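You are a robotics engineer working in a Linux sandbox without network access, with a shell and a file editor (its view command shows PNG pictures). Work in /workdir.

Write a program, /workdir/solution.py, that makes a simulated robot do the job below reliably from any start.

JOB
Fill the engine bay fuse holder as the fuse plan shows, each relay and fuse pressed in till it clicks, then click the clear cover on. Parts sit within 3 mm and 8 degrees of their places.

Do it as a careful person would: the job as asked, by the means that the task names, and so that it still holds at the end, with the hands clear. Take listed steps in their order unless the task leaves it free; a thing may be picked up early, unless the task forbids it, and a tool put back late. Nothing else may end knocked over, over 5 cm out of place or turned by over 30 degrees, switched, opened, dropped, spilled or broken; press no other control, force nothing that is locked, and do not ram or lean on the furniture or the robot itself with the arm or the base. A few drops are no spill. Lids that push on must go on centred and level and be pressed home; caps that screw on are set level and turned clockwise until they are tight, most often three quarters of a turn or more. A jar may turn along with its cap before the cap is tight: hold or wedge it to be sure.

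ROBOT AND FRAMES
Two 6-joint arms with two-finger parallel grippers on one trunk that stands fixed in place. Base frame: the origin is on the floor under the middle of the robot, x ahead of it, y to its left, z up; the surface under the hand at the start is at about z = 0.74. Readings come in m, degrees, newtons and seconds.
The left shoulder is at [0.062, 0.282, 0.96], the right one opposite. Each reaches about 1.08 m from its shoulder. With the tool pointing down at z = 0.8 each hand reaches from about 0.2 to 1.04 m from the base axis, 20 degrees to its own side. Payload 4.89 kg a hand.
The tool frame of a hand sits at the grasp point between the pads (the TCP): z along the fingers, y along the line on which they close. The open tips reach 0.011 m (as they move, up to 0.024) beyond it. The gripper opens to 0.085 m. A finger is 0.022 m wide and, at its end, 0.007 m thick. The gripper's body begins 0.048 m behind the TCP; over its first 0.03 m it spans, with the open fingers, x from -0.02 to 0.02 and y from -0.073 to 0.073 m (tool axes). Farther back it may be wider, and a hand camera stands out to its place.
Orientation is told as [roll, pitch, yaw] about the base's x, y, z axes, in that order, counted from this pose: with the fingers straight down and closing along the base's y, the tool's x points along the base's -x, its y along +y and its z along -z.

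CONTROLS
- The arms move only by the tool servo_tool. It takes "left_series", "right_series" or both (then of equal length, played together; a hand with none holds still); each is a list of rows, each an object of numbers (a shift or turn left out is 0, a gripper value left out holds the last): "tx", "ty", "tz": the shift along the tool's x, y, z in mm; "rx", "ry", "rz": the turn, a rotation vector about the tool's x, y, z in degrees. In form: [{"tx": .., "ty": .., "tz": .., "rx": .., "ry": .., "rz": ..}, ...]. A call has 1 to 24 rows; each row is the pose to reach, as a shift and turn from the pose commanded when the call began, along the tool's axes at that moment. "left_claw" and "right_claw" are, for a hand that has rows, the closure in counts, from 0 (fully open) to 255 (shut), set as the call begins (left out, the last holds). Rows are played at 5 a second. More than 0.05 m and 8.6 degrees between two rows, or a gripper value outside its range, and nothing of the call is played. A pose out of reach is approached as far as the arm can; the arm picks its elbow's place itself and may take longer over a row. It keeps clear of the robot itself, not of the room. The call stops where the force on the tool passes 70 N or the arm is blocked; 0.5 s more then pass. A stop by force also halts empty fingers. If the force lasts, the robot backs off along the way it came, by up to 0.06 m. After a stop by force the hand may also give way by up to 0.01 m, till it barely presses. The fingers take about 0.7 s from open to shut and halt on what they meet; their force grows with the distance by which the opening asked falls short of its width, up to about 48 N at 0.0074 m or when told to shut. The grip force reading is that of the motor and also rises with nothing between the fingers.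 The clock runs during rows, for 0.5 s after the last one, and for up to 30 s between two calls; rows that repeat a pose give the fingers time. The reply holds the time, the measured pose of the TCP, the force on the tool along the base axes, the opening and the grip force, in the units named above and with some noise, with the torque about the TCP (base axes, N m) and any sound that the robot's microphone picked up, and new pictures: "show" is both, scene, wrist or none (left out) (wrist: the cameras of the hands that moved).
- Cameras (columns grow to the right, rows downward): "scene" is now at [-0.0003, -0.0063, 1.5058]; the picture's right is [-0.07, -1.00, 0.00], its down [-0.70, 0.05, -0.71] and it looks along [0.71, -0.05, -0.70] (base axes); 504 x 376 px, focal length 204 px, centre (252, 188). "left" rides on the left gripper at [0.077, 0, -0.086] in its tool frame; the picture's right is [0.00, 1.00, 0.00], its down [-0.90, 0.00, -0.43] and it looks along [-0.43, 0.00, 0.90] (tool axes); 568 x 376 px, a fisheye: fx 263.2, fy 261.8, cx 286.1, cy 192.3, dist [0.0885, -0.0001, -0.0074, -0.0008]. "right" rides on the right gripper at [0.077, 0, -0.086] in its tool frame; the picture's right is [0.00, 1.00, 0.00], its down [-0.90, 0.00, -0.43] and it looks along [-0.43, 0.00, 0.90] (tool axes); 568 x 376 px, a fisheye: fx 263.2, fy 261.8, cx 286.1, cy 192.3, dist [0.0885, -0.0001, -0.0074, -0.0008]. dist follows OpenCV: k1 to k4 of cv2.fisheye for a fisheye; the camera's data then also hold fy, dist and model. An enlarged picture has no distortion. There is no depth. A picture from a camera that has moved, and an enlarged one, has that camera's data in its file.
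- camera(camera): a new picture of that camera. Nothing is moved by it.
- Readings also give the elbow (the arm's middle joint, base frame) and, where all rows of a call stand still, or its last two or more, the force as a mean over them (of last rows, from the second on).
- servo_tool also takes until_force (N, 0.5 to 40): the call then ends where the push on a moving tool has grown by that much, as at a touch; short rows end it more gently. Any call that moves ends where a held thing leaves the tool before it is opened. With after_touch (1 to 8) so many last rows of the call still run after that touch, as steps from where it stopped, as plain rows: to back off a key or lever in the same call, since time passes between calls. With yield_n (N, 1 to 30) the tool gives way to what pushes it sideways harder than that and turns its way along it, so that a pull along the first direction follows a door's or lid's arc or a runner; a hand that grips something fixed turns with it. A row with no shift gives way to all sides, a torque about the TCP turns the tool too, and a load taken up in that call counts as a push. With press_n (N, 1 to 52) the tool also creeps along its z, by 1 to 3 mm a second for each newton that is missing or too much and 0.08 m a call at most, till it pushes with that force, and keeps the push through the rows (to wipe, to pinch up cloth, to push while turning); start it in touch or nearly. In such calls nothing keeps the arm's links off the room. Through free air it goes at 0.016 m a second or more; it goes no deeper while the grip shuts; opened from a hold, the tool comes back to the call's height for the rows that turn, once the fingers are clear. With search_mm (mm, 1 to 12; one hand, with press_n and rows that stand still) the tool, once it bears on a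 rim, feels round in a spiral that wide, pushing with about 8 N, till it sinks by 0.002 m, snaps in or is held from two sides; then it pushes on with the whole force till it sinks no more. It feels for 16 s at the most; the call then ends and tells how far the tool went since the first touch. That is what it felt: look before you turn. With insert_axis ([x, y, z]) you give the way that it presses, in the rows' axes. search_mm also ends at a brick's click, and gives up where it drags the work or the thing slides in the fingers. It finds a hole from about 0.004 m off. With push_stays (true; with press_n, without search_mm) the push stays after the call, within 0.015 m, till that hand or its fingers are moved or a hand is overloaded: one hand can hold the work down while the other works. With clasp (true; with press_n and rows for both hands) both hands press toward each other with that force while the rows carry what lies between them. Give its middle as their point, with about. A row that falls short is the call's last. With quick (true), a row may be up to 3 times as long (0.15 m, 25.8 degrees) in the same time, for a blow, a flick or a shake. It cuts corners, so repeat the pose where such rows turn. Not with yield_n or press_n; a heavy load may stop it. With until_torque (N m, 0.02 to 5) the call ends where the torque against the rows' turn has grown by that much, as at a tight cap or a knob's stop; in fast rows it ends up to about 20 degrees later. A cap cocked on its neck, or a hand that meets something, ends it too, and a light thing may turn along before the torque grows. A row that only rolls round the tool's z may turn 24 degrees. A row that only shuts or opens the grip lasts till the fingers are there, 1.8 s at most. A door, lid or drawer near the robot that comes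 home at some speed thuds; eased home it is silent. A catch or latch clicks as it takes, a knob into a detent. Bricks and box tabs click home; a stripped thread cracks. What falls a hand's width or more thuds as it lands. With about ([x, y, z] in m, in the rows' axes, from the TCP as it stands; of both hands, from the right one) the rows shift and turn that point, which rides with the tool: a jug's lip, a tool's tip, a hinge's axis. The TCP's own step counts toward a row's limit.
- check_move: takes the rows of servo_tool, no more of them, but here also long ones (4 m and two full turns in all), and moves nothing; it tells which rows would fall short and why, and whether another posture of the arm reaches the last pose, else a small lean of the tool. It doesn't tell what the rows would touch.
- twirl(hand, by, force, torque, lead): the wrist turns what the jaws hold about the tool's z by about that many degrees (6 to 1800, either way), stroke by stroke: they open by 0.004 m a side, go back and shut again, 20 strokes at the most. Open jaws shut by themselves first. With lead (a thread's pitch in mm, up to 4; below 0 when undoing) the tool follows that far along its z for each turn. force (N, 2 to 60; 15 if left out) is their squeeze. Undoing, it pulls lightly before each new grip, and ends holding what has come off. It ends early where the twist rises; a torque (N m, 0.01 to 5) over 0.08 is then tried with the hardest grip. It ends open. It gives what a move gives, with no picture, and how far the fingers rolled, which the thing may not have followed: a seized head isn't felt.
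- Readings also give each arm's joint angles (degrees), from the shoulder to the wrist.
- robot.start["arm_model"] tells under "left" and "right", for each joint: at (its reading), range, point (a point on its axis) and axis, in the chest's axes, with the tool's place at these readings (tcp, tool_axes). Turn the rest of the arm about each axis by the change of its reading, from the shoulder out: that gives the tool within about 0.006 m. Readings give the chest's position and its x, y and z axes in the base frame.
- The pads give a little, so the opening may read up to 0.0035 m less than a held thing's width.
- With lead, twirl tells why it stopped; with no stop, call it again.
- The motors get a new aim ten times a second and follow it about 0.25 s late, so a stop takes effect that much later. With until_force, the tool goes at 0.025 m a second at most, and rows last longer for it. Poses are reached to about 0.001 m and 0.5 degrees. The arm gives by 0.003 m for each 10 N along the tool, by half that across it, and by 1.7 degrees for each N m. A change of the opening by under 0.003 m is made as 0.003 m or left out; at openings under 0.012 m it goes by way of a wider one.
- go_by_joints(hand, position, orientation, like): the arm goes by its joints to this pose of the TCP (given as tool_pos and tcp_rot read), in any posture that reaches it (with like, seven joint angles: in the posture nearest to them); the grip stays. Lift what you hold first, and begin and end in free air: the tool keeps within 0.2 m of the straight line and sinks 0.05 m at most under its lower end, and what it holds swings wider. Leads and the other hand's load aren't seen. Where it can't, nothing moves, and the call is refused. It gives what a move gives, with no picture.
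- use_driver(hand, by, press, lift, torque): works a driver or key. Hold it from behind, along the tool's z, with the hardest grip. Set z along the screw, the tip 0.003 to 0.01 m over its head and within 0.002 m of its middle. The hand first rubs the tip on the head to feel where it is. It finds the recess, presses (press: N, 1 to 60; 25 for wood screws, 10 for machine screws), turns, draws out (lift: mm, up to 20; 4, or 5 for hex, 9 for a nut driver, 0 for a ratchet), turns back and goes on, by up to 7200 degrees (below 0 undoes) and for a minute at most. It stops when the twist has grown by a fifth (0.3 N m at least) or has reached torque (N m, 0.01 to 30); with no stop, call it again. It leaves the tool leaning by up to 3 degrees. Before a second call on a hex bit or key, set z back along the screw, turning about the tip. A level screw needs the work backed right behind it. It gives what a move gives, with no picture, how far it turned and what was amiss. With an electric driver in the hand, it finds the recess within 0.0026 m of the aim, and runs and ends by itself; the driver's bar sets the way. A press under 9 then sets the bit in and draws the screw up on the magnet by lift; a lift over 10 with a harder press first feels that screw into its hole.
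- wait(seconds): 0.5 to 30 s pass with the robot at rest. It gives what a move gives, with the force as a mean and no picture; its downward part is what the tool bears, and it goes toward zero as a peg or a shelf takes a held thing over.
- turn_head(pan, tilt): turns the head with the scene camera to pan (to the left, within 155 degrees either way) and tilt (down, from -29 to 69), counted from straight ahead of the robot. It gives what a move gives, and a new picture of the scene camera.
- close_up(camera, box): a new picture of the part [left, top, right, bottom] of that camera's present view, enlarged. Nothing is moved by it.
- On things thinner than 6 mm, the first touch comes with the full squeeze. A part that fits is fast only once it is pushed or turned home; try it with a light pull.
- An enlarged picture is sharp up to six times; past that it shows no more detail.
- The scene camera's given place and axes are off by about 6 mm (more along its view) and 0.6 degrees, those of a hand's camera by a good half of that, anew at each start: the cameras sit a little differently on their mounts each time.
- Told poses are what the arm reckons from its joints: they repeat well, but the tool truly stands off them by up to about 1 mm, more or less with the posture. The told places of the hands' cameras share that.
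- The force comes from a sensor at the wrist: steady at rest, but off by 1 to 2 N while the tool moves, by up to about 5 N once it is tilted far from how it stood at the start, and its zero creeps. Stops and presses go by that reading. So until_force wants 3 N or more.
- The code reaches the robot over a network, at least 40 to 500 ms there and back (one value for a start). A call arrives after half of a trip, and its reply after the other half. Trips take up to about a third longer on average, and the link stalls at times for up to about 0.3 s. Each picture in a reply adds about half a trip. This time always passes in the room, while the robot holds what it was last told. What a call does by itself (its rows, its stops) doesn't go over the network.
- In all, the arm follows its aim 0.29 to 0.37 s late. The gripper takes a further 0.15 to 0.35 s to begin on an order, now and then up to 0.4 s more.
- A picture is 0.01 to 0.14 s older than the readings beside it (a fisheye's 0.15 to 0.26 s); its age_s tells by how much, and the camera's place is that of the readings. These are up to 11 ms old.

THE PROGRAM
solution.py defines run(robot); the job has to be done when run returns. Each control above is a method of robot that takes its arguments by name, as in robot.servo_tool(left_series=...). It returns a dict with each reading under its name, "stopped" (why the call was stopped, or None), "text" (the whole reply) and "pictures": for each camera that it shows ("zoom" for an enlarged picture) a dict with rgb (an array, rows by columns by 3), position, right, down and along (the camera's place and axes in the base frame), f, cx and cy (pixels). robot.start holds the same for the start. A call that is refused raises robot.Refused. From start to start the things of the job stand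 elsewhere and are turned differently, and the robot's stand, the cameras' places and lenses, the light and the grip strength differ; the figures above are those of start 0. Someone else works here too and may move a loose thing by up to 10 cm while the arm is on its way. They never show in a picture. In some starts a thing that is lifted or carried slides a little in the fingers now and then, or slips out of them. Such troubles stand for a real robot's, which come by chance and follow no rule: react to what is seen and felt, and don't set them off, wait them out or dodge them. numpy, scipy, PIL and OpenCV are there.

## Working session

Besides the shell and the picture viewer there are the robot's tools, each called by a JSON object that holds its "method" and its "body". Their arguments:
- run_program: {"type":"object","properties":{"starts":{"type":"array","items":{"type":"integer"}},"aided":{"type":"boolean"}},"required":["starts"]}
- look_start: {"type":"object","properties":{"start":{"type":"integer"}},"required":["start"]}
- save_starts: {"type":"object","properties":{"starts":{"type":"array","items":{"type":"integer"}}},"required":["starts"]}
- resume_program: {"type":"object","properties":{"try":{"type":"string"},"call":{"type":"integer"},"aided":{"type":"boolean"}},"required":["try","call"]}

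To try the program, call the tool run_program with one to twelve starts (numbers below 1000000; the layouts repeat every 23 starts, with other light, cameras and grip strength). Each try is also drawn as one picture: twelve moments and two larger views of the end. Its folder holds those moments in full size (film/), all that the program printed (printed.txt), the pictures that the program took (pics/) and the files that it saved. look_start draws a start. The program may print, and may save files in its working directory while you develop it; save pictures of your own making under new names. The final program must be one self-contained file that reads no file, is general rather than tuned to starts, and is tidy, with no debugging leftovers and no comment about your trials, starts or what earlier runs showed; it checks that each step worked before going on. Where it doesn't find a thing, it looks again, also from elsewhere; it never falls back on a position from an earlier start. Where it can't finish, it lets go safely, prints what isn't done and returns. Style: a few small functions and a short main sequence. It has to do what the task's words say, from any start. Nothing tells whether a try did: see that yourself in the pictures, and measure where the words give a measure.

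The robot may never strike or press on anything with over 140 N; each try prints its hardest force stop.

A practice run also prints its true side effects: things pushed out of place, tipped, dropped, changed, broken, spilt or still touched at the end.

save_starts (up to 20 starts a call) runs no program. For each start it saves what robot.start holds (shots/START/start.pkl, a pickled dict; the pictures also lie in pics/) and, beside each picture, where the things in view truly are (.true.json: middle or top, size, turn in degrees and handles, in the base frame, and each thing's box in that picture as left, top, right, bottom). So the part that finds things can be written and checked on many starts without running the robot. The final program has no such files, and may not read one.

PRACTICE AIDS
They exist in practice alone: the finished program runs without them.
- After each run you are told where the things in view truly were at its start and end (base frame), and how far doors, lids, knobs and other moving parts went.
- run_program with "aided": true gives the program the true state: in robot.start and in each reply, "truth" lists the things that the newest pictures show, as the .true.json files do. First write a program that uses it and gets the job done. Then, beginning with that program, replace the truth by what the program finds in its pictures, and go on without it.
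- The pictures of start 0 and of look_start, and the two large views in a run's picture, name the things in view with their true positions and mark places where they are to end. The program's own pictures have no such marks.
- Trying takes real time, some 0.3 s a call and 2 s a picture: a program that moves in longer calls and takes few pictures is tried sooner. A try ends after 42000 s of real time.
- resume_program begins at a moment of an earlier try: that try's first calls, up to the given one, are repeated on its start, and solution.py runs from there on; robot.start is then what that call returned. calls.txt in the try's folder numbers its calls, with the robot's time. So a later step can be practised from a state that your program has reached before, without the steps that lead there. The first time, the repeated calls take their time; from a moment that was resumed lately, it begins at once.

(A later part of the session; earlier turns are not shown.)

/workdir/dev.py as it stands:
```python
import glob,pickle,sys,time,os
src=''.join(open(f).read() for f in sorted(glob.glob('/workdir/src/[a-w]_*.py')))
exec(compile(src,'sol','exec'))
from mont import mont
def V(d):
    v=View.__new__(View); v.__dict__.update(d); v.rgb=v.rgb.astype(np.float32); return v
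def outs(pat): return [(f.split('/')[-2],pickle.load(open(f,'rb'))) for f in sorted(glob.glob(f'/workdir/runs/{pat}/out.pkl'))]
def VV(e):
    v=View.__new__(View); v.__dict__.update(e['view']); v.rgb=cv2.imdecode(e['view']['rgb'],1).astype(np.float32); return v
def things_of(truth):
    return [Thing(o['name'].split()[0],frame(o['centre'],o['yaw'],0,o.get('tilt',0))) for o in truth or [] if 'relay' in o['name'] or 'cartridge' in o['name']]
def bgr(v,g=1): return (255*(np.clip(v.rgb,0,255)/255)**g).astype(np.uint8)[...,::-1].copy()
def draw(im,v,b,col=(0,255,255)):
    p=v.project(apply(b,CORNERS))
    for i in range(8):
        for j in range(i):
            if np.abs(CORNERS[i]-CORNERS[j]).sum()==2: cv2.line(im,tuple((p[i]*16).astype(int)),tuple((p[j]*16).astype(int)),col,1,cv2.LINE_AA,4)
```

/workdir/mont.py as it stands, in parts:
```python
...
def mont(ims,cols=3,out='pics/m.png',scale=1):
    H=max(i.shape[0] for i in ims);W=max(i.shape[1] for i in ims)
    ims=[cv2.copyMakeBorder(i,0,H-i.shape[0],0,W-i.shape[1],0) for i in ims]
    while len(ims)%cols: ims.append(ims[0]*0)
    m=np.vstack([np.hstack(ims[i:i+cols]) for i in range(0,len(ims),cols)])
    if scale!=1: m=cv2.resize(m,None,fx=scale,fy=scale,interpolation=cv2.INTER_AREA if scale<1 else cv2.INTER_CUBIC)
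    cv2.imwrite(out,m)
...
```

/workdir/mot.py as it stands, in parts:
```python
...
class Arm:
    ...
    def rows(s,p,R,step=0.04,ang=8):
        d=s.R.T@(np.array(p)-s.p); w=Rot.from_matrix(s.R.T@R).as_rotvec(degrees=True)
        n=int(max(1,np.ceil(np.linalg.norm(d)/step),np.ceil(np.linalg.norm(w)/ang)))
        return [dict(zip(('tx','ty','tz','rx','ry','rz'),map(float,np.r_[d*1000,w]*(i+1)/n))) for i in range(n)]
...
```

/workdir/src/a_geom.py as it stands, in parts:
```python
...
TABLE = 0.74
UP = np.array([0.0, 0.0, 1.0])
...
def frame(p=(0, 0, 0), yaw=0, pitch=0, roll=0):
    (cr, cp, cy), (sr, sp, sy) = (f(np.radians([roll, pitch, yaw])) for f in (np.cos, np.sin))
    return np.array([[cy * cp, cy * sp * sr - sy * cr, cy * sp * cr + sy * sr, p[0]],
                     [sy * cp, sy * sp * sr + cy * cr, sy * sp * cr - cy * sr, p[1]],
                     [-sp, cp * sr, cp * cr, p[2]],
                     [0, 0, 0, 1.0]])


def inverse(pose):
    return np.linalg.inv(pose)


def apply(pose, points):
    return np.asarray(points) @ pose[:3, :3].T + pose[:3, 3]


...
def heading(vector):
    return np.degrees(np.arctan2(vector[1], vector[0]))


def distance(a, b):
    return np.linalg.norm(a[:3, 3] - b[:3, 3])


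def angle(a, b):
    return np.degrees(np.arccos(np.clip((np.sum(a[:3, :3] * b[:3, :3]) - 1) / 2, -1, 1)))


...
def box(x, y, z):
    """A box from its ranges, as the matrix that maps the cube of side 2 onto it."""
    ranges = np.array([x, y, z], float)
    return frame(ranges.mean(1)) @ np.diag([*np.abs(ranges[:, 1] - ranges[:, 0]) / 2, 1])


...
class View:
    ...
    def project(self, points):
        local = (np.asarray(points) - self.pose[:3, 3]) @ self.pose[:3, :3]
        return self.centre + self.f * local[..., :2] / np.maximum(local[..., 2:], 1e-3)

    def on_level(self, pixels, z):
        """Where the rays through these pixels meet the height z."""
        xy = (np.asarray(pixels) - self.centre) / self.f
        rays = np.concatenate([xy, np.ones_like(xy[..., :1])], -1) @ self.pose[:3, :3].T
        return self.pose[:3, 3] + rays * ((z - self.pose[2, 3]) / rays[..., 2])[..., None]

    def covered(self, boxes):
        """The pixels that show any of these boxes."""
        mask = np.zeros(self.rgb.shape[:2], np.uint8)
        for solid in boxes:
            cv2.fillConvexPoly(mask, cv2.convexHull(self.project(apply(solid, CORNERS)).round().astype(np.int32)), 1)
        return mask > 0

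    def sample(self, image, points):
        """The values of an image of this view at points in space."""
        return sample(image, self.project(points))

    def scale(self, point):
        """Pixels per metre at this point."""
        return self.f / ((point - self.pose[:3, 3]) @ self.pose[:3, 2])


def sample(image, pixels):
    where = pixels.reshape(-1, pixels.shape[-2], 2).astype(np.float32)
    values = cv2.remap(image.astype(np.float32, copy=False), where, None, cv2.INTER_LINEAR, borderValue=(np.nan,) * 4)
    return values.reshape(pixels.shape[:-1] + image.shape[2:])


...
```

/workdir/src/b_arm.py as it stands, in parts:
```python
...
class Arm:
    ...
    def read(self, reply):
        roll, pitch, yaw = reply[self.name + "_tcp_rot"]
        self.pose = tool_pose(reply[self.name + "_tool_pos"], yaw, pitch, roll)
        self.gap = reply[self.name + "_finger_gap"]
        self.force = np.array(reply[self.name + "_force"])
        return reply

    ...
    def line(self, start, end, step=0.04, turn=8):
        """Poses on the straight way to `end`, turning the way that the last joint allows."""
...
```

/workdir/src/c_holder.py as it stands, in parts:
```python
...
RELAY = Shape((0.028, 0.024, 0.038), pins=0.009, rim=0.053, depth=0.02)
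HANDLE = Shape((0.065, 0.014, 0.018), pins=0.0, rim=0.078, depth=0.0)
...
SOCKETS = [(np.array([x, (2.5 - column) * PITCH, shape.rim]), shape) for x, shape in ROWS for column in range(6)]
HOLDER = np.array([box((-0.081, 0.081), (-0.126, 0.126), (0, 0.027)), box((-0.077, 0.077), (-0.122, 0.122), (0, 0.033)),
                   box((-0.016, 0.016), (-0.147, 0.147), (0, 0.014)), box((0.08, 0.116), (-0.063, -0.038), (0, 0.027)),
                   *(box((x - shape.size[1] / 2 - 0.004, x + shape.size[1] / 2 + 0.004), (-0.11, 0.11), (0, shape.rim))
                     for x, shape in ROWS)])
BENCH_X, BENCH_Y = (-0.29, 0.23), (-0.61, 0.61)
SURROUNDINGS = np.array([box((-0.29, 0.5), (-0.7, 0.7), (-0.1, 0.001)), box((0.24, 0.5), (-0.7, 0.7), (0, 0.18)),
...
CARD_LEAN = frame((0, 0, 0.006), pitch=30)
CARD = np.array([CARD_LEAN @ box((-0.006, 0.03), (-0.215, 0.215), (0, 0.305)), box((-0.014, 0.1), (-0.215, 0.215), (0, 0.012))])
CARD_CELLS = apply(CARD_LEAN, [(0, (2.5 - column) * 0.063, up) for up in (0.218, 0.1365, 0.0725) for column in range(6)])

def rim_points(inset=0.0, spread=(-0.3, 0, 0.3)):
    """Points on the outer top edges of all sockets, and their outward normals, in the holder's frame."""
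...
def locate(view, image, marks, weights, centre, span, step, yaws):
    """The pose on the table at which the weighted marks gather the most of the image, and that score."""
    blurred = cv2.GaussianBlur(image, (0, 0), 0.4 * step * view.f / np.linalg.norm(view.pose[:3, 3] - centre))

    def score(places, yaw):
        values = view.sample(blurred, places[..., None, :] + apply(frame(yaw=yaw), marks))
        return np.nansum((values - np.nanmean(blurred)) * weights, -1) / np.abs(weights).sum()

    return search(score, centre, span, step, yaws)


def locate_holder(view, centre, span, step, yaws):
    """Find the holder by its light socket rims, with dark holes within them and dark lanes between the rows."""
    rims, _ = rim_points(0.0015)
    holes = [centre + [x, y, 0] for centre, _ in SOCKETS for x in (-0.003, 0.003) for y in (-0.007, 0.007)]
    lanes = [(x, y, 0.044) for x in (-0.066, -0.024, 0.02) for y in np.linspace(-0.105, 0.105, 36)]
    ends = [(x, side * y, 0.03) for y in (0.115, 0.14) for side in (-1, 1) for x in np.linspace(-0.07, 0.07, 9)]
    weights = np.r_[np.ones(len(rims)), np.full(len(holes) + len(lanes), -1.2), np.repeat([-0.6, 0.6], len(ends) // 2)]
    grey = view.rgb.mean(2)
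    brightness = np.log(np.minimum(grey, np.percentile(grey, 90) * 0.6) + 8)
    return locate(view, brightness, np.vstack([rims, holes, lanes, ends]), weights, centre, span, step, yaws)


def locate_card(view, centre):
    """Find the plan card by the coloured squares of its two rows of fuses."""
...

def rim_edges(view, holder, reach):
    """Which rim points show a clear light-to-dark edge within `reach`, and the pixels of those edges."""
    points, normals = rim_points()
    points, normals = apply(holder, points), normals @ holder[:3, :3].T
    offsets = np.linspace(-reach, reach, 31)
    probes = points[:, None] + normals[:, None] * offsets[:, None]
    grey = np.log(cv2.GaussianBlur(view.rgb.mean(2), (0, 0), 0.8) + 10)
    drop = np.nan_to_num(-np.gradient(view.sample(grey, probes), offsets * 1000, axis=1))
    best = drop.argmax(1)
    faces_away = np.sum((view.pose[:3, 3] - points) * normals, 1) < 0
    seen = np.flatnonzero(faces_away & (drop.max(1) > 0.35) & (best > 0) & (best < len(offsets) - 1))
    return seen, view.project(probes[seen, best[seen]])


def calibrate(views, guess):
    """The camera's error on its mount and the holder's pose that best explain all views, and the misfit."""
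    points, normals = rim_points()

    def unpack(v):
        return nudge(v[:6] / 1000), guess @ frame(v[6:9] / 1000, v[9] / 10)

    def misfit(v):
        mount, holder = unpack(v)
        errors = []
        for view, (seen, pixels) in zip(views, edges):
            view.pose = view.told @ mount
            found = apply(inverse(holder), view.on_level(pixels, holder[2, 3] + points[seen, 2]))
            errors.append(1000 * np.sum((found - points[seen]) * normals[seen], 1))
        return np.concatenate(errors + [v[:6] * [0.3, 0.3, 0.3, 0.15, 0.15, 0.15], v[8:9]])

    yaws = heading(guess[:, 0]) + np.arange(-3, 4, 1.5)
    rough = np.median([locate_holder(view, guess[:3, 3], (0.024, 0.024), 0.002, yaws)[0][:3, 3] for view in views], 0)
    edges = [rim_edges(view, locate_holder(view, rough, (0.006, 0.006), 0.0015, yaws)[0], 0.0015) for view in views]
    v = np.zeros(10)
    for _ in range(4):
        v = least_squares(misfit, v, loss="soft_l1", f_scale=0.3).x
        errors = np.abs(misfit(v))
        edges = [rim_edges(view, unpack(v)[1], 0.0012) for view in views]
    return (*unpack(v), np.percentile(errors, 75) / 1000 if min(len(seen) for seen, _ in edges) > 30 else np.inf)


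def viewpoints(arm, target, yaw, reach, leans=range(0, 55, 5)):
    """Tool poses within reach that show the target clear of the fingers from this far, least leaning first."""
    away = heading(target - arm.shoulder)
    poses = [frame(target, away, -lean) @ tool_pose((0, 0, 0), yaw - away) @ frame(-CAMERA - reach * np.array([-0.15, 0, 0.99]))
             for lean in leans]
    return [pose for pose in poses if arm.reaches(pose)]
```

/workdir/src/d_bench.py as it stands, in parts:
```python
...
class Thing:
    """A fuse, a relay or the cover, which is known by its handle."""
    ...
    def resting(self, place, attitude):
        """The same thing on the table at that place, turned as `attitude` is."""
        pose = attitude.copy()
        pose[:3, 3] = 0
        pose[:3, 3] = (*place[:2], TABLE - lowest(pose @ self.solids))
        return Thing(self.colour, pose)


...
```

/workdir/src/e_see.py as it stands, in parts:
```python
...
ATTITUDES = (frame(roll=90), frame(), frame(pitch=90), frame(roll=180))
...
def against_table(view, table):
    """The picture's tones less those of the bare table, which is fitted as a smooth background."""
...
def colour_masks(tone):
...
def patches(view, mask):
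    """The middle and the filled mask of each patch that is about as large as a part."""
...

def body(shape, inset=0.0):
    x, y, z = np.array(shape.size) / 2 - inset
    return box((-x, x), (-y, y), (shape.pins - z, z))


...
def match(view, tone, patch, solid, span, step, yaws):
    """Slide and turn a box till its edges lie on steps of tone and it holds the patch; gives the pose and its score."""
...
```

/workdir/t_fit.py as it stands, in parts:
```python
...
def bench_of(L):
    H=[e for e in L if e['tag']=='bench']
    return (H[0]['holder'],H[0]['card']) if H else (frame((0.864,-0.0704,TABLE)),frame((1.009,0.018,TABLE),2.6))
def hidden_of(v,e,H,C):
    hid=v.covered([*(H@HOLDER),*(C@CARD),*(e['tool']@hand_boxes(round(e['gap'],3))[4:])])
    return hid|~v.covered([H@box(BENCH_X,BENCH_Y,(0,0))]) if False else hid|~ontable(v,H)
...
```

View /workdir/pics/m.png

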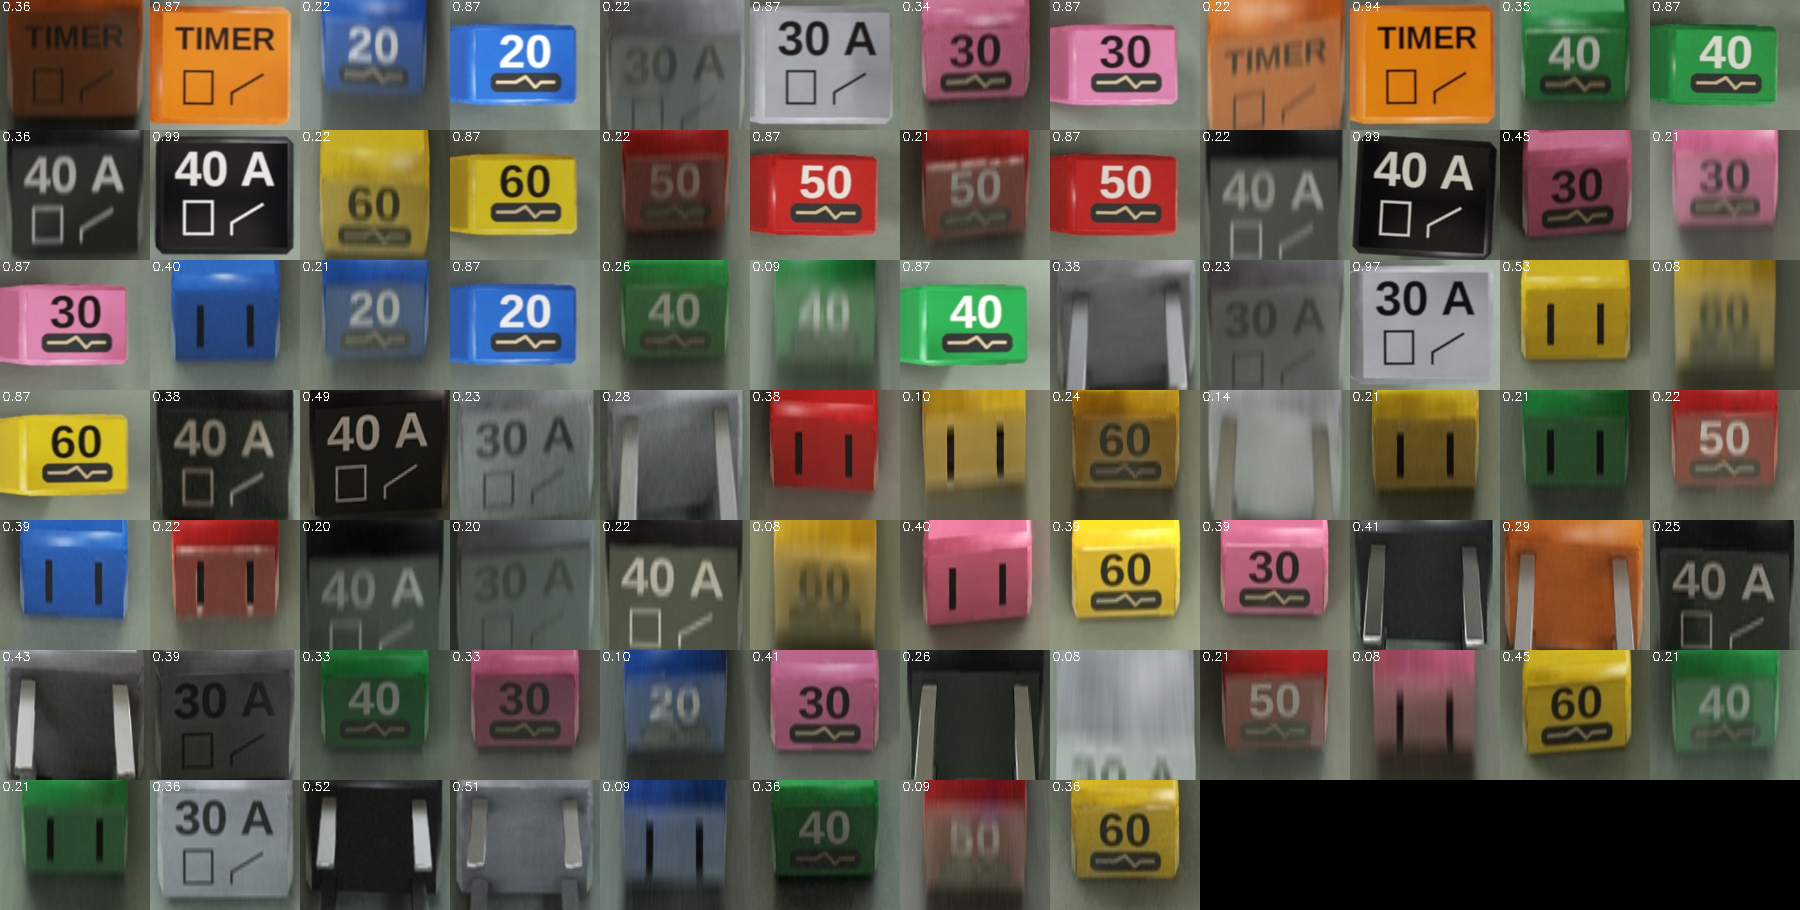

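```bash
cd /workdir && cat >> src/e_see.py <<'E'


def label_cue(view, tone, pose, shape):
    """Above zero if the top end shows print, the more so if that reads upright; below zero if it shows none."""
    width, thickness, height = shape.size
    eye = apply(inverse(pose), view.pose[:3, 3]) - [0, 0, height / 2]
    facing = eye[2] / np.linalg.norm(eye)
    grid = [[(x * width, y * thickness, height / 2) for x in np.linspace(-0.26, 0.26, 21)] for y in np.linspace(0.38, -0.38, 12)]
    brightness = view.sample(tone[..., 2], apply(pose, grid))
    if facing < 0.05 or np.isnan(brightness).any():
        return 0
    printed = np.clip(brightness[:, 5:-5].std(1).mean() / 0.025 - 1.5, -1, 1)
    upper, lower = brightness.std(1).reshape(2, -1).mean(1)
    return min(1, facing * view.scale(pose[:3, 3]) / 600) * printed + 0.3 * (facing > 0.6) * np.sign(upper - lower)


def pin_cue(view, tone, pose, shape):
    """From 0 to 1: how clearly thin blades stick out of the bottom end of a lying relay."""
    if not shape.pins or abs(pose[2, 2]) > 0.5:
        return 0
    side = np.cross(pose[:3, 2], UP)
    points = np.array([[[apply(pose, (0, 0, z)) + s * side + level * UP for s in np.arange(-14, 15) / 1000]
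                        for z in (-0.0135, -0.015, -0.0165)] for level in (-0.006, 0.006)])
    seen = view.sample(np.where(view.covered([pose @ body(shape, -0.001)]), np.nan, tone[..., 2]), points)
    ridge = np.abs(np.nan_to_num(seen[..., 3:-3] - (seen[..., :-6] + seen[..., 6:]) / 2).mean(1))
    return np.clip(np.sqrt(ridge[:, :11].max() * ridge[:, 12:].max()) / 0.08 - 0.3, 0, 1)


def identify(view, tone, middle, patch, colour, known):
    """The thing of this colour that best explains the patch, and its score; `known` things settle ties."""
    shape, found = Thing(colour, None).shape, []
    for attitude in ATTITUDES[1:2] if shape is HANDLE else ATTITUDES:
        pose = Thing(colour, None).resting((0, 0), attitude).pose
        centre = (pose @ body(shape))[:3, 3]
        pose = frame(view.on_level(middle, centre[2] + 0.002) - centre - 0.002 * UP) @ pose
        rough = match(view, tone, patch, pose @ body(shape), 0.006, 0.002, np.arange(0, 180, 10))[0] @ pose
        for quarter in (0, 90) if shape is RELAY else (0,):
            centre = (rough @ body(shape))[:3, 3]
            pose = frame(centre, quarter) @ frame(-centre) @ rough
            change, score = match(view, tone, patch, pose @ body(shape), 0.0008, 0.0008, (-3, 0, 3))
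            for flip in (frame(), frame(yaw=180), frame(pitch=180), frame(roll=180)):
                variant = change @ pose @ frame(UP * shape.pins / 2) @ flip @ frame(-UP * shape.pins / 2)
                if abs(variant[2, 3] - pose[2, 3]) < 0.001 and (shape is not HANDLE or variant[2, 2] > 0):
                    cues = label_cue(view, tone, variant, shape) + pin_cue(view, tone, variant, shape) + 0.2 * variant[2, 1]
                    familiar = any(distance(k.pose, variant) < 0.008 and angle(k.pose, variant) < 20 for k in known)
                    found.append((score + 0.1 * (cues + 0.3 * familiar), variant))
    score, pose = max(found, key=lambda pair: pair[0])
    return Thing(colour, pose), score
E
sed -i 's/^def body(shape, inset=0.0):/def body(shape, inset=0.0002):/' src/e_see.py
cat > t_id.py <<'E'
from t_fit import *
R=collections.defaultdict(list); bad=[]; t0=time.time(); N=0
for n,L in outs(sys.argv[2] if len(sys.argv)>2 else '01[25]*'):
    H,C=bench_of(L)
    for e in L:
        if e['tag']!=sys.argv[1]: continue
        v=VV(e); hid=hidden_of(v,e,H,C)
        tone=against_table(v,~hid); M=colour_masks(tone); tone[hid]=np.nan
        T=[t for t in things_of(e['truth']) if 0.7<t.pose[2,3]<0.77]
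        if e['tag']=='inspect': T=[t for t in T if t.colour==e['colour'] and distance(t.pose,e['pose'])<0.01]
        O={c:patches(v,M[c]&~hid) for c in {t.colour for t in T}}
        for t in T:
            c=v.project(t.pose[:3,3])
            if c.min()<30 or c.max()>538 or hid[int(c[1]),int(c[0])]: continue
            os_=O[t.colour]; o=min(os_,key=lambda o:np.linalg.norm(o[0]-c)) if os_ else None
            res='miss'; p=t.pose; s=0
            if o and np.linalg.norm(o[0]-c)<60:
                f,s=identify(v,tone,*o,t.colour,[]); p=f.pose; N+=1
                bd=distance(p@body(t.shape),t.pose@body(t.shape))
                res='ok' if angle(p,t.pose)<8 and bd<0.003 else 'att' if abs(p[2,:3]@t.pose[2,:3])<.5 else 'far' if bd>0.003 else 'flip' if abs(p[:3,2]@t.pose[:3,2])>.98 else 'yaw'
                if res=='flip' and p[:3,2]@t.pose[:3,2]>0: res='ysign'
            R[t.colour,res].append(s)
            if res!='ok' and (res!='flip' or e['tag']=='inspect'):
                im=bgr(v); draw(im,v,p@body(t.shape)); cv2.line(im,*[tuple(q.astype(int)) for q in v.project(apply(p,[(0,0,0),(0,0,.03)]))],(255,0,255))
                r=50 if e['tag']=='survey' else 200
                im=cv2.resize(cv2.getRectSubPix(im,(2*r,2*r),tuple(c)),(250,250))
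                cv2.putText(im,f'{n[-1]} {res} {s:.2f} {p[2,:3].round()}',(2,14),0,0.45,(255,255,255)); bad.append(im)
print('; '.join(f'{k[0]} {k[1]} {len(a)} {min(a):.2f}' for k,a in sorted(R.items())))
print(len(bad),(time.time()-t0)/N); bad and mont(bad[:28],7)
E
python t_id.py inspect; cp pics/m.png pics/m1.png; python t_id.py survey
```

```text
black att 1 0.84; black ok 13 0.99; blue ok 8 1.10; green att 1 0.97; green ok 11 1.14; grey ok 15 0.85; orange ok 6 1.18; pink ok 10 1.06; red ok 10 1.16; yellow ok 12 1.14
2 0.34035540997296915
black ok 20 0.78; black ysign 1 0.83; blue flip 8 0.95; blue miss 1 0.00; blue ok 24 0.88; green att 2 0.65; green far 1 1.02; green flip 9 0.98; green ok 11 0.99; grey ok 23 0.74; orange ok 18 1.01; pink flip 15 0.88; pink ok 9 0.84; red flip 13 1.03; red ok 8 1.03; red yaw 1 1.02; yellow far 2 1.02; yellow flip 8 0.98; yellow ok 17 0.99; yellow ysign 1 1.04
9 0.2240979197137643
```

View /workdir/pics/m.png

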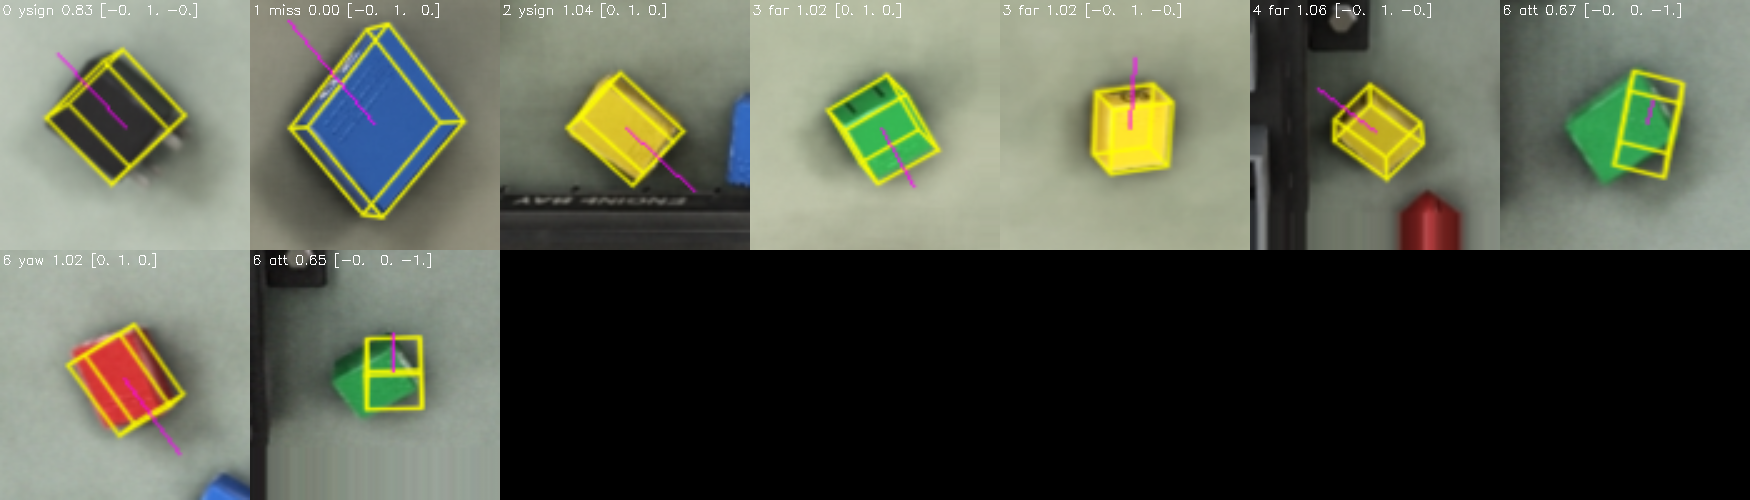

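View /workdir/pics/m1.png

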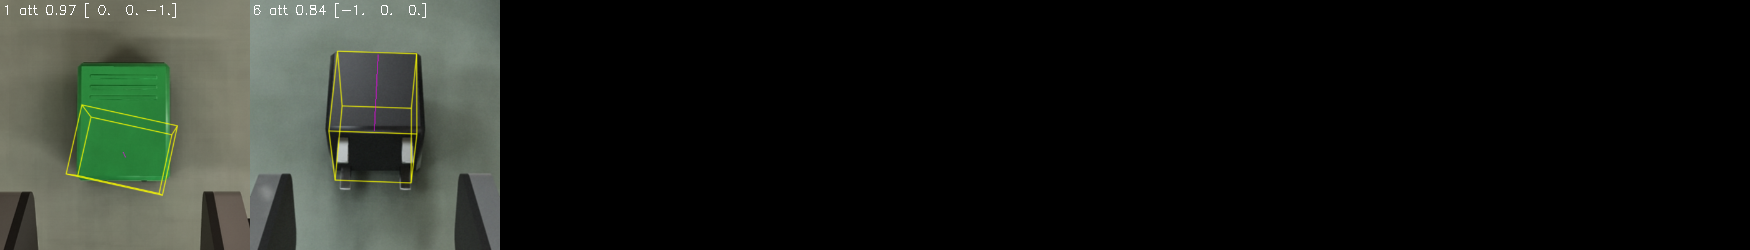

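```bash
cd /workdir && python - <<'E'
from t_fit import *
ims=[]
pal=dict(red=(0,0,255),orange=(0,128,255),yellow=(0,255,255),green=(0,200,0),blue=(255,0,0),pink=(200,100,255),black=(40,40,40),grey=(255,255,255))
for pat,idx in (('015_start6',(0,3,7)),('015_start3',(4,7)),('015_start1',(7,))):
  n,L=outs(pat)[0]; H,C=bench_of(L)
  sv=[e for e in L if e['tag']=='survey']
  for i in idx:
    e=sv[i]; v=VV(e); hid=hidden_of(v,e,H,C)
    tone=against_table(v,~hid); M=colour_masks(tone)
    im=np.clip(128+tone[...,[1,2,0]]*[600,60,600],0,255).astype(np.uint8)
    for c,m in M.items(): im[m]=pal[c]
    im[hid]//=3
    ims.append(im); print(v.pose[:3,3].round(2),np.degrees(np.arccos(-v.pose[2,2])).round())
mont(ims,3)
E
```

```text
[0.83 0.22 1.14] 36.0
[0.66 0.2  1.16] 26.0
[ 0.67 -0.07  1.15] 25.0
[ 0.8  -0.1   1.12] 40.0
[ 0.66 -0.06  1.15] 26.0
[ 0.66 -0.11  1.16] 25.0
```

View /workdir/pics/m.png

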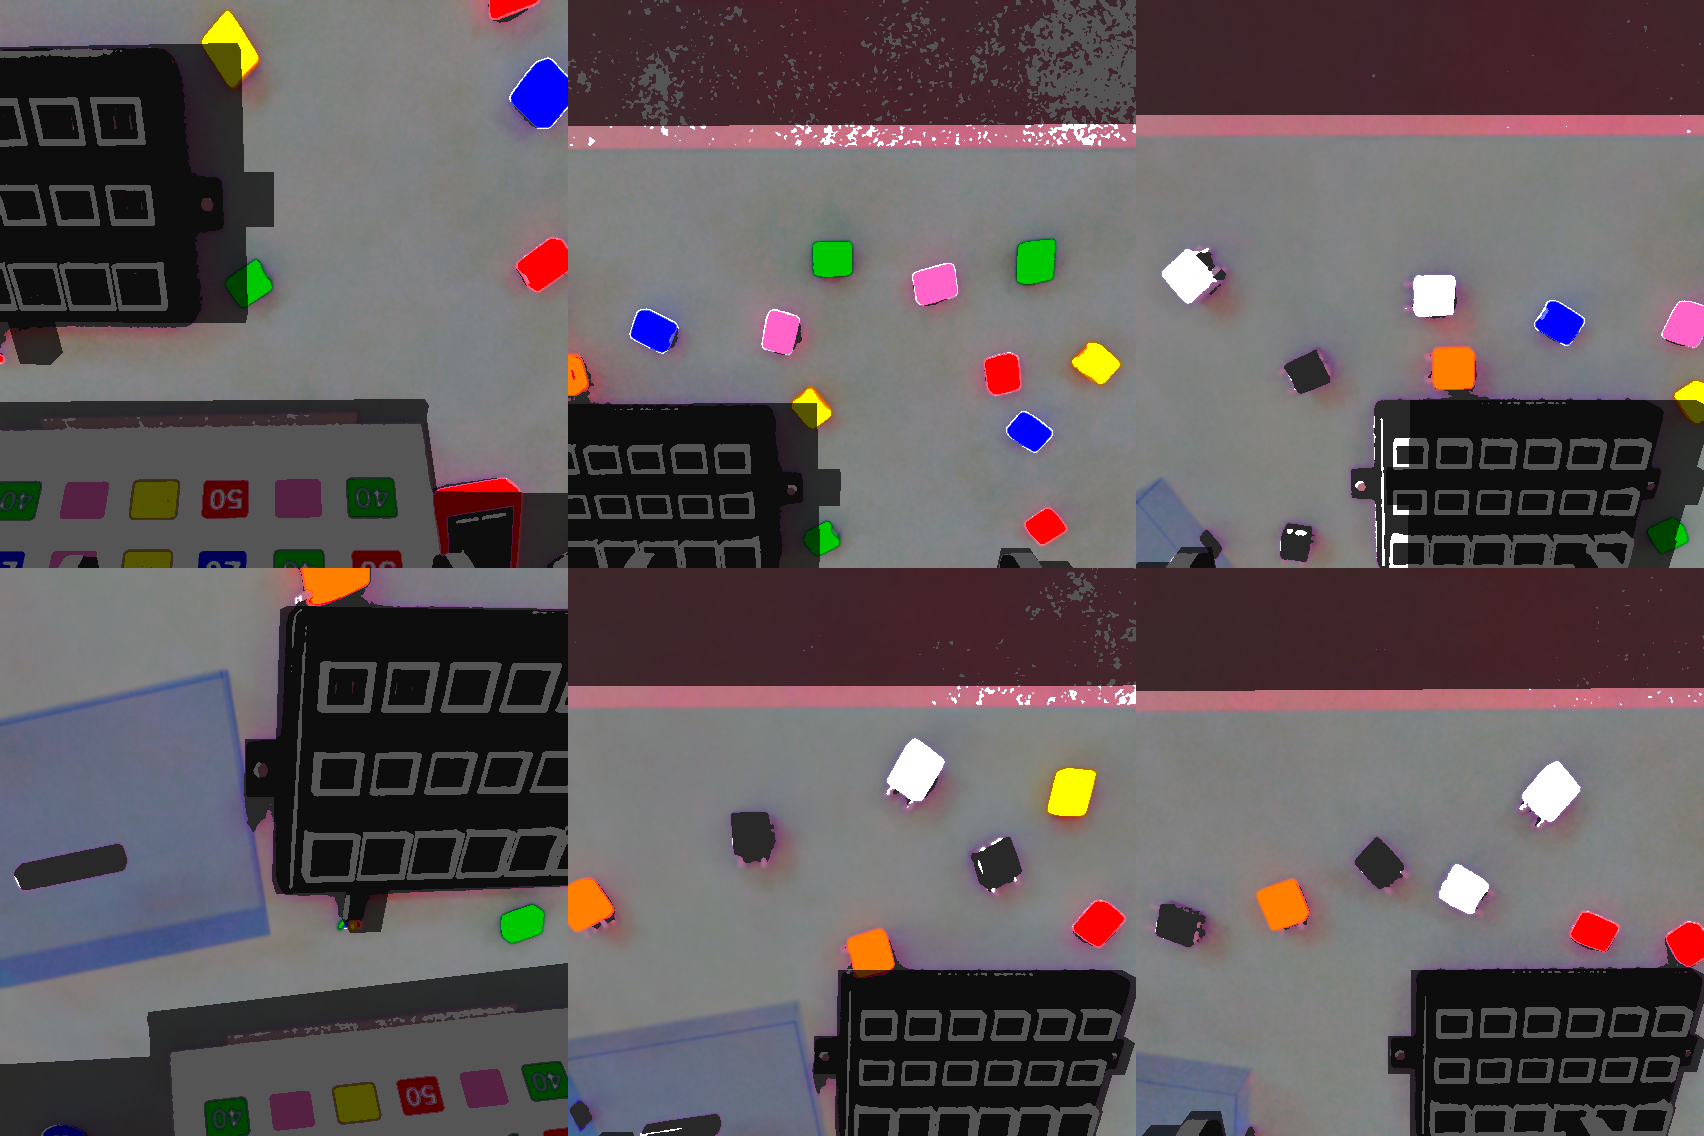

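```bash
cd /workdir && cat > t_card.py <<'E'
from t_fit import *
ims=[]
for n,L in outs('01[25]*'):
    H,C=bench_of(L)
    v=VV([e for e in L if e['tag']=='scene'][0])
    H0,s=locate_holder(v,np.array([0.87,0.03,TABLE]),(0.12,0.3),0.005,np.arange(-12,13,3))
    C0,s2=locate_card(v,H0[:3,3]+[0.18,0,0])
    sv=[VV(e) for e in L if e['tag']=='survey']
    R=[locate_card(sv[i],C0[:3,3]) for i in (0,4)]
    print(n,H0[:2,3].round(3),round(s,2),C0[:2,3].round(3),round(heading(C0[:,0]),1),round(s2,2),[(c[:2,3].round(3),round(heading(c[:,0]),1),round(q,2)) for c,q in R])
    if n[-1] in '136':
      for w,h,c in ((v,H0,C0),(sv[0],H,R[0][0]),(sv[4],H,R[1][0])):
        im=bgr(w)
        for b in c@CARD: draw(im,w,b)
        draw(im,w,h@HOLDER[0])
        for p in w.project(apply(c,CARD_CELLS)): cv2.circle(im,tuple(p.round().astype(int)),2,(255,0,255),-1)
        ims.append(cv2.resize(im,None,fx=568/im.shape[1],fy=568/im.shape[1]))
mont(ims,3)
E
python t_card.py
```

```text
012_start0 [ 0.853 -0.062] 0.27 [0.986 0.027] 1.5 0.17 [(array([1.002, 0.02 ]), np.float64(1.7), np.float64(0.16)), (array([1.003, 0.017]), np.float64(0.4), np.float64(0.11))]
015_start1 [0.852 0.04 ] 0.29 [ 1.053 -0.045] 4.5 0.17 [(array([ 1.065, -0.055]), np.float64(4.1), np.float64(0.08)), (array([ 1.064, -0.061]), np.float64(2.7), np.float64(0.11))]
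015_start2 [0.847 0.027] 0.3 [1.031 0.088] 16.0 0.15 [(array([1.052, 0.096]), np.float64(16.6), np.float64(0.13)), (array([1.05 , 0.088]), np.float64(15.9), np.float64(0.09))]
015_start3 [0.847 0.072] 0.27 [1.065 0.053] 4.5 0.15 [(array([1.09 , 0.065]), np.float64(4.8), np.float64(0.06)), (array([1.088, 0.058]), np.float64(3.5), np.float64(0.08))]
015_start4 [ 0.854 -0.07 ] 0.28 [ 1.019 -0.042] -10.5 0.18 [(array([ 1.032, -0.039]), np.float64(-9.0), np.float64(0.14)), (array([ 1.032, -0.044]), np.float64(-9.7), np.float64(0.15))]
015_start5 [0.859 0.079] 0.26 [ 1.074 -0.017] 5.4 0.14 [(array([1.071, 0.112]), np.float64(4.5), np.float64(0.05)), (array([ 1.08, -0.02]), np.float64(4.8), np.float64(0.09))]
015_start6 [0.865 0.064] 0.23 [1.039 0.137] 1.4 0.17 [(array([1.038, 0.143]), np.float64(2.5), np.float64(0.18)), (array([1.037, 0.075]), np.float64(1.4), np.float64(0.13))]
```

View /workdir/pics/m.png

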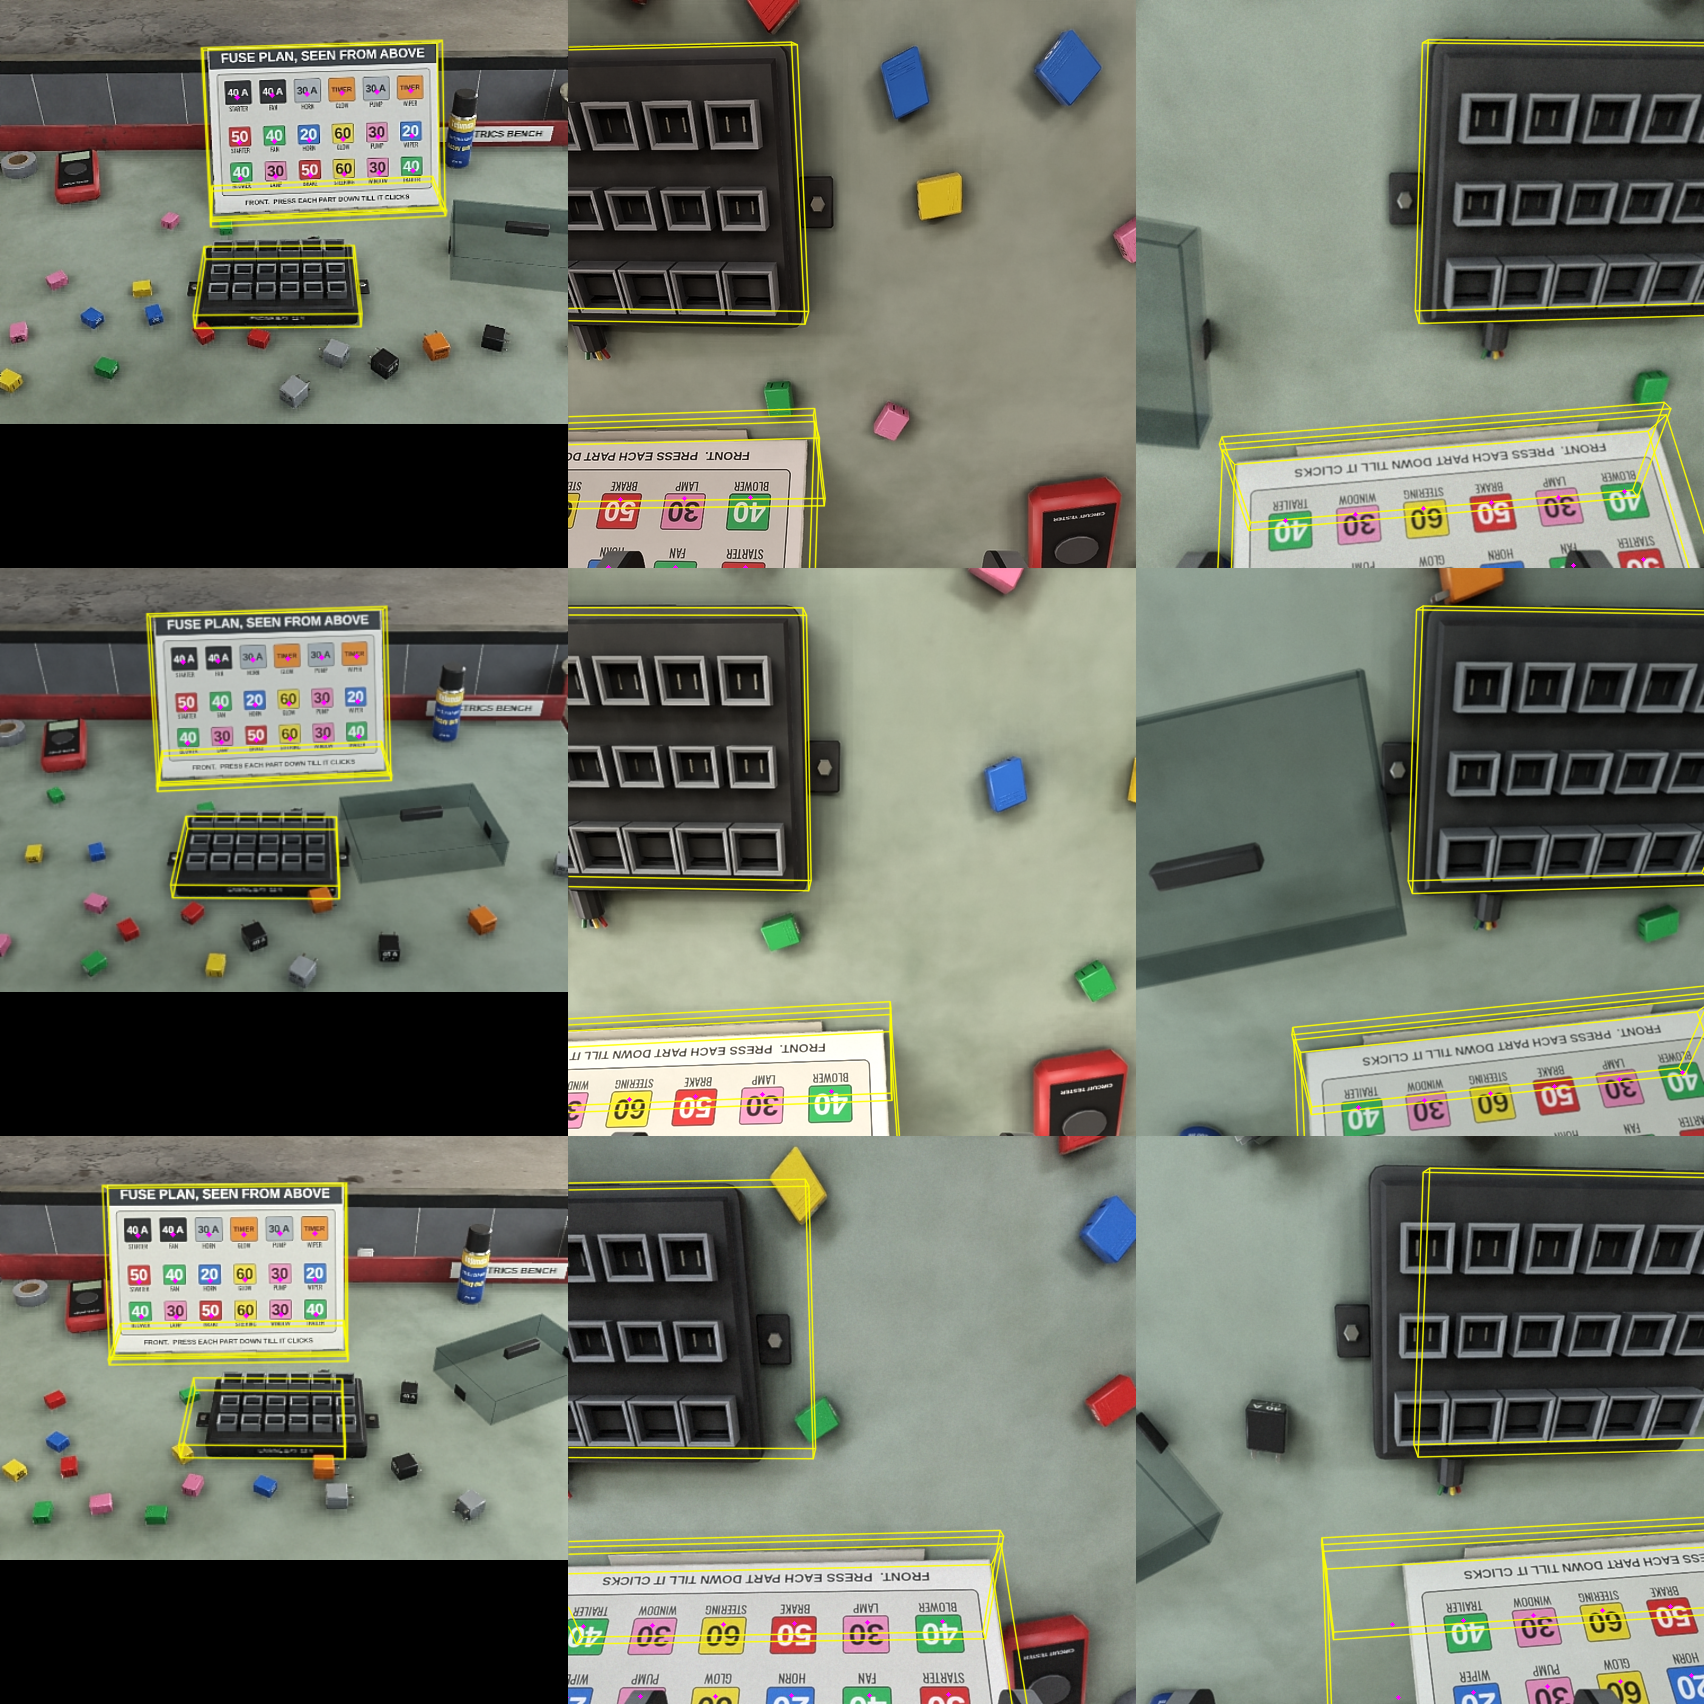

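```bash
cd /workdir && python - <<'E'
s=open('src/c_holder.py').read()
old=s[s.index("def locate_holder"):s.index("def rim_edges")]
new='''def locate_body(view, centre, span):
    """Find the holder roughly, as a dark body of its size with lighter table around it."""
    xs, ys = np.linspace(-0.065, 0.065, 12), np.linspace(-0.11, 0.11, 12)
    inside = [(x, y, 0.03) for x in xs for y in (-0.115, -0.09, -0.04, 0.04, 0.09, 0.115)] + [(-0.07, y, 0.013) for y in ys]
    around = [(x, y, 0.01) for x in xs for y in (-0.142, 0.142)] + [(x, y, z) for y in ys for x, z in ((-0.095, 0), (0.09, 0.05))]
    grey = view.rgb.mean(2)
    rim = round(0.008 * view.scale(centre))
    light = cv2.morphologyEx(grey, cv2.MORPH_OPEN, np.ones((rim, rim), np.uint8)) / np.percentile(grey, 75)
    weights = np.repeat([-1.0, 1.5], [len(inside), len(around)])
    return locate(view, np.clip(light, 0.35, 0.6), np.array(inside + around), weights, centre, span, 0.008, np.arange(-15, 16, 3))


def locate_sockets(view, guess):
    """Refine the holder's pose by its light socket rims, with dark holes in them and dark lanes between the rows."""
    rims, _ = rim_points(0.0015)
    holes = [centre + [x, y, 0] for centre, _ in SOCKETS for x in (-0.003, 0.003) for y in (-0.007, 0.007)]
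    lanes = [(x, y, 0.044) for x in (-0.066, -0.024, 0.02) for y in np.linspace(-0.105, 0.105, 36)]
    weights = np.repeat([1.0, -1.2], [len(rims), len(holes) + len(lanes)])
    grey = view.rgb.mean(2)
    brightness = np.log(np.minimum(grey, np.percentile(grey, 90) * 0.6) + 8)
    return locate(view, brightness, np.vstack([rims, holes, lanes]), weights, guess[:3, 3], (0.012, 0.012), 0.002,
                  heading(guess[:, 0]) + np.arange(-3, 4, 1.5))[0]


def cell_frames(half):
    """For each square of the plan, in the card's frame, eight points on a square of this half width around its middle."""
    ring = half * np.array([(0, y, z) for y in (-1, 0, 1) for z in (-1, 0, 1) if y or z])
    return apply(CARD_LEAN, CARD_CELLS[:, None] + ring)


def locate_card(view, centre, span, step, yaws):
    """Find the plan card by the coloured squares of its two rows of fuses."""
    marks = np.concatenate([cell_frames(half)[6:] for half in (0.0165, 0.0255)]).reshape(-1, 3)
    vivid = np.minimum(np.ptp(view.rgb, axis=2) / (view.rgb.max(2) + 30), 0.35)
    return locate(view, vivid, marks, np.repeat([1.0, -1.0], len(marks) // 2), centre, span, step, yaws)


'''
s=s.replace(old,new)
old=s[s.index("    yaws = heading(guess[:, 0]) + np.arange(-3, 4, 1.5)\n    rough"):s.index("    v = np.zeros(10)")]
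s=s.replace(old,"    edges = [rim_edges(view, locate_sockets(view, guess), 0.0015) for view in views]\n")
s=s.replace("CARD_CELLS = apply(CARD_LEAN, [(0,","CARD_CELLS = np.array([(0,")
s=s.replace("0.4 * step * view.f / np.linalg.norm(view.pose[:3, 3] - centre))","0.4 * step * view.scale(centre))")
s=s[:s.index("def viewpoints")].rstrip()+"\n"
s=s.replace("BENCH_X, BENCH_Y = (-0.29, 0.23)","BENCH_X, BENCH_Y = (-0.272, 0.25)")
open('src/c_holder.py','w').write(s)
E
cat > t_card.py <<'E'
from t_fit import *
ims=[]
for n,L in outs('01[25]*'):
    H,C=bench_of(L)
    v=VV([e for e in L if e['tag']=='scene'][0])
    H0,s=locate_body(v,np.array([0.87,0.03,TABLE]),(0.12,0.3))
    C0,s2=locate_card(v,H0[:3,3]+[0.18,0,0],(0.15,0.3),0.008,np.arange(-28,29,4))
    sv=[VV(e) for e in L if e['tag']=='survey']
    R=[locate_card(sv[i],C0[:3,3],(0.028,0.024),0.004,heading(C0[:,0])+np.array([-2,0,2])) for i in (0,4)]
    B=[locate_body(sv[i],H0[:3,3],(0.06,0.06)) for i in (0,4)]
    f=lambda c,q:f'{c[0,3]:.3f} {c[1,3]:.3f} {heading(c[:,0]):.1f} ({q:.2f})'
    print(n[-6:],'H',f(H0,s),'|',f(*B[0]),'|',f(*B[1]),'\n       C',f(C0,s2),'|',f(*R[0]),'|',f(*R[1]))
    if n[-1] in '026':
      for w,h,c in ((v,H0,C0),(sv[0],B[0][0],R[0][0]),(sv[4],B[1][0],R[1][0])):
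        im=bgr(w)
        draw(im,w,c@CARD_LEAN@box((0,0),(-.21,.21),(0,.297)))
        draw(im,w,h@HOLDER[0])
        for p in w.project(apply(c,np.concatenate([cell_frames(0.0165),cell_frames(0.0255)]).reshape(-1,3))): cv2.circle(im,tuple(p.round().astype(int)),1,(255,0,255),-1)
        ims.append(cv2.resize(im,None,fx=568/im.shape[1],fy=568/im.shape[1]))
mont(ims,3)
E
python t_card.py
```

```text
start0 H 0.838 -0.061 -0.1 (0.11) | 0.875 -0.047 12.2 (0.08) | 0.870 -0.079 -2.8 (0.08) 
       C 1.005 0.028 1.1 (0.10) | 1.014 0.019 1.3 (0.09) | 1.013 0.020 1.7 (0.06)
start1 H 0.843 0.037 5.7 (0.11) | 0.871 0.041 8.6 (0.07) | 0.869 0.023 0.8 (0.09) 
       C 1.072 -0.045 4.0 (0.10) | 1.080 -0.059 2.0 (0.03) | 1.077 -0.058 2.7 (0.07)
start2 H 0.848 0.029 -2.9 (0.11) | 0.875 0.052 11.5 (0.07) | 0.859 0.023 1.1 (0.08) 
       C 1.051 0.092 15.5 (0.08) | 1.066 0.097 15.5 (0.08) | 1.066 0.098 15.8 (0.04)
start3 H 0.831 0.068 -3.1 (0.10) | 0.874 0.096 8.8 (0.07) | 0.867 0.068 -6.4 (0.08) 
       C 1.083 0.054 4.0 (0.09) | 1.102 0.064 3.7 (0.04) | 1.102 0.062 3.9 (0.06)
start4 H 0.845 -0.068 7.7 (0.11) | 0.873 -0.047 11.5 (0.08) | 0.868 -0.077 -1.5 (0.08) 
       C 1.038 -0.044 -10.6 (0.10) | 1.047 -0.043 -9.7 (0.07) | 1.045 -0.042 -9.6 (0.07)
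start5 H 0.852 0.078 0.2 (0.11) | 0.868 0.089 0.5 (0.08) | 0.868 0.051 4.2 (0.08) 
       C 1.094 -0.017 5.0 (0.07) | 1.094 -0.017 4.1 (0.03) | 1.096 -0.016 4.3 (0.06)
start6 H 0.859 0.028 -1.8 (0.11) | 0.873 0.046 9.3 (0.07) | 0.868 0.025 2.0 (0.09) 
       C 1.058 0.140 1.4 (0.09) | 1.052 0.142 2.0 (0.08) | 1.049 0.144 2.7 (0.06)
```

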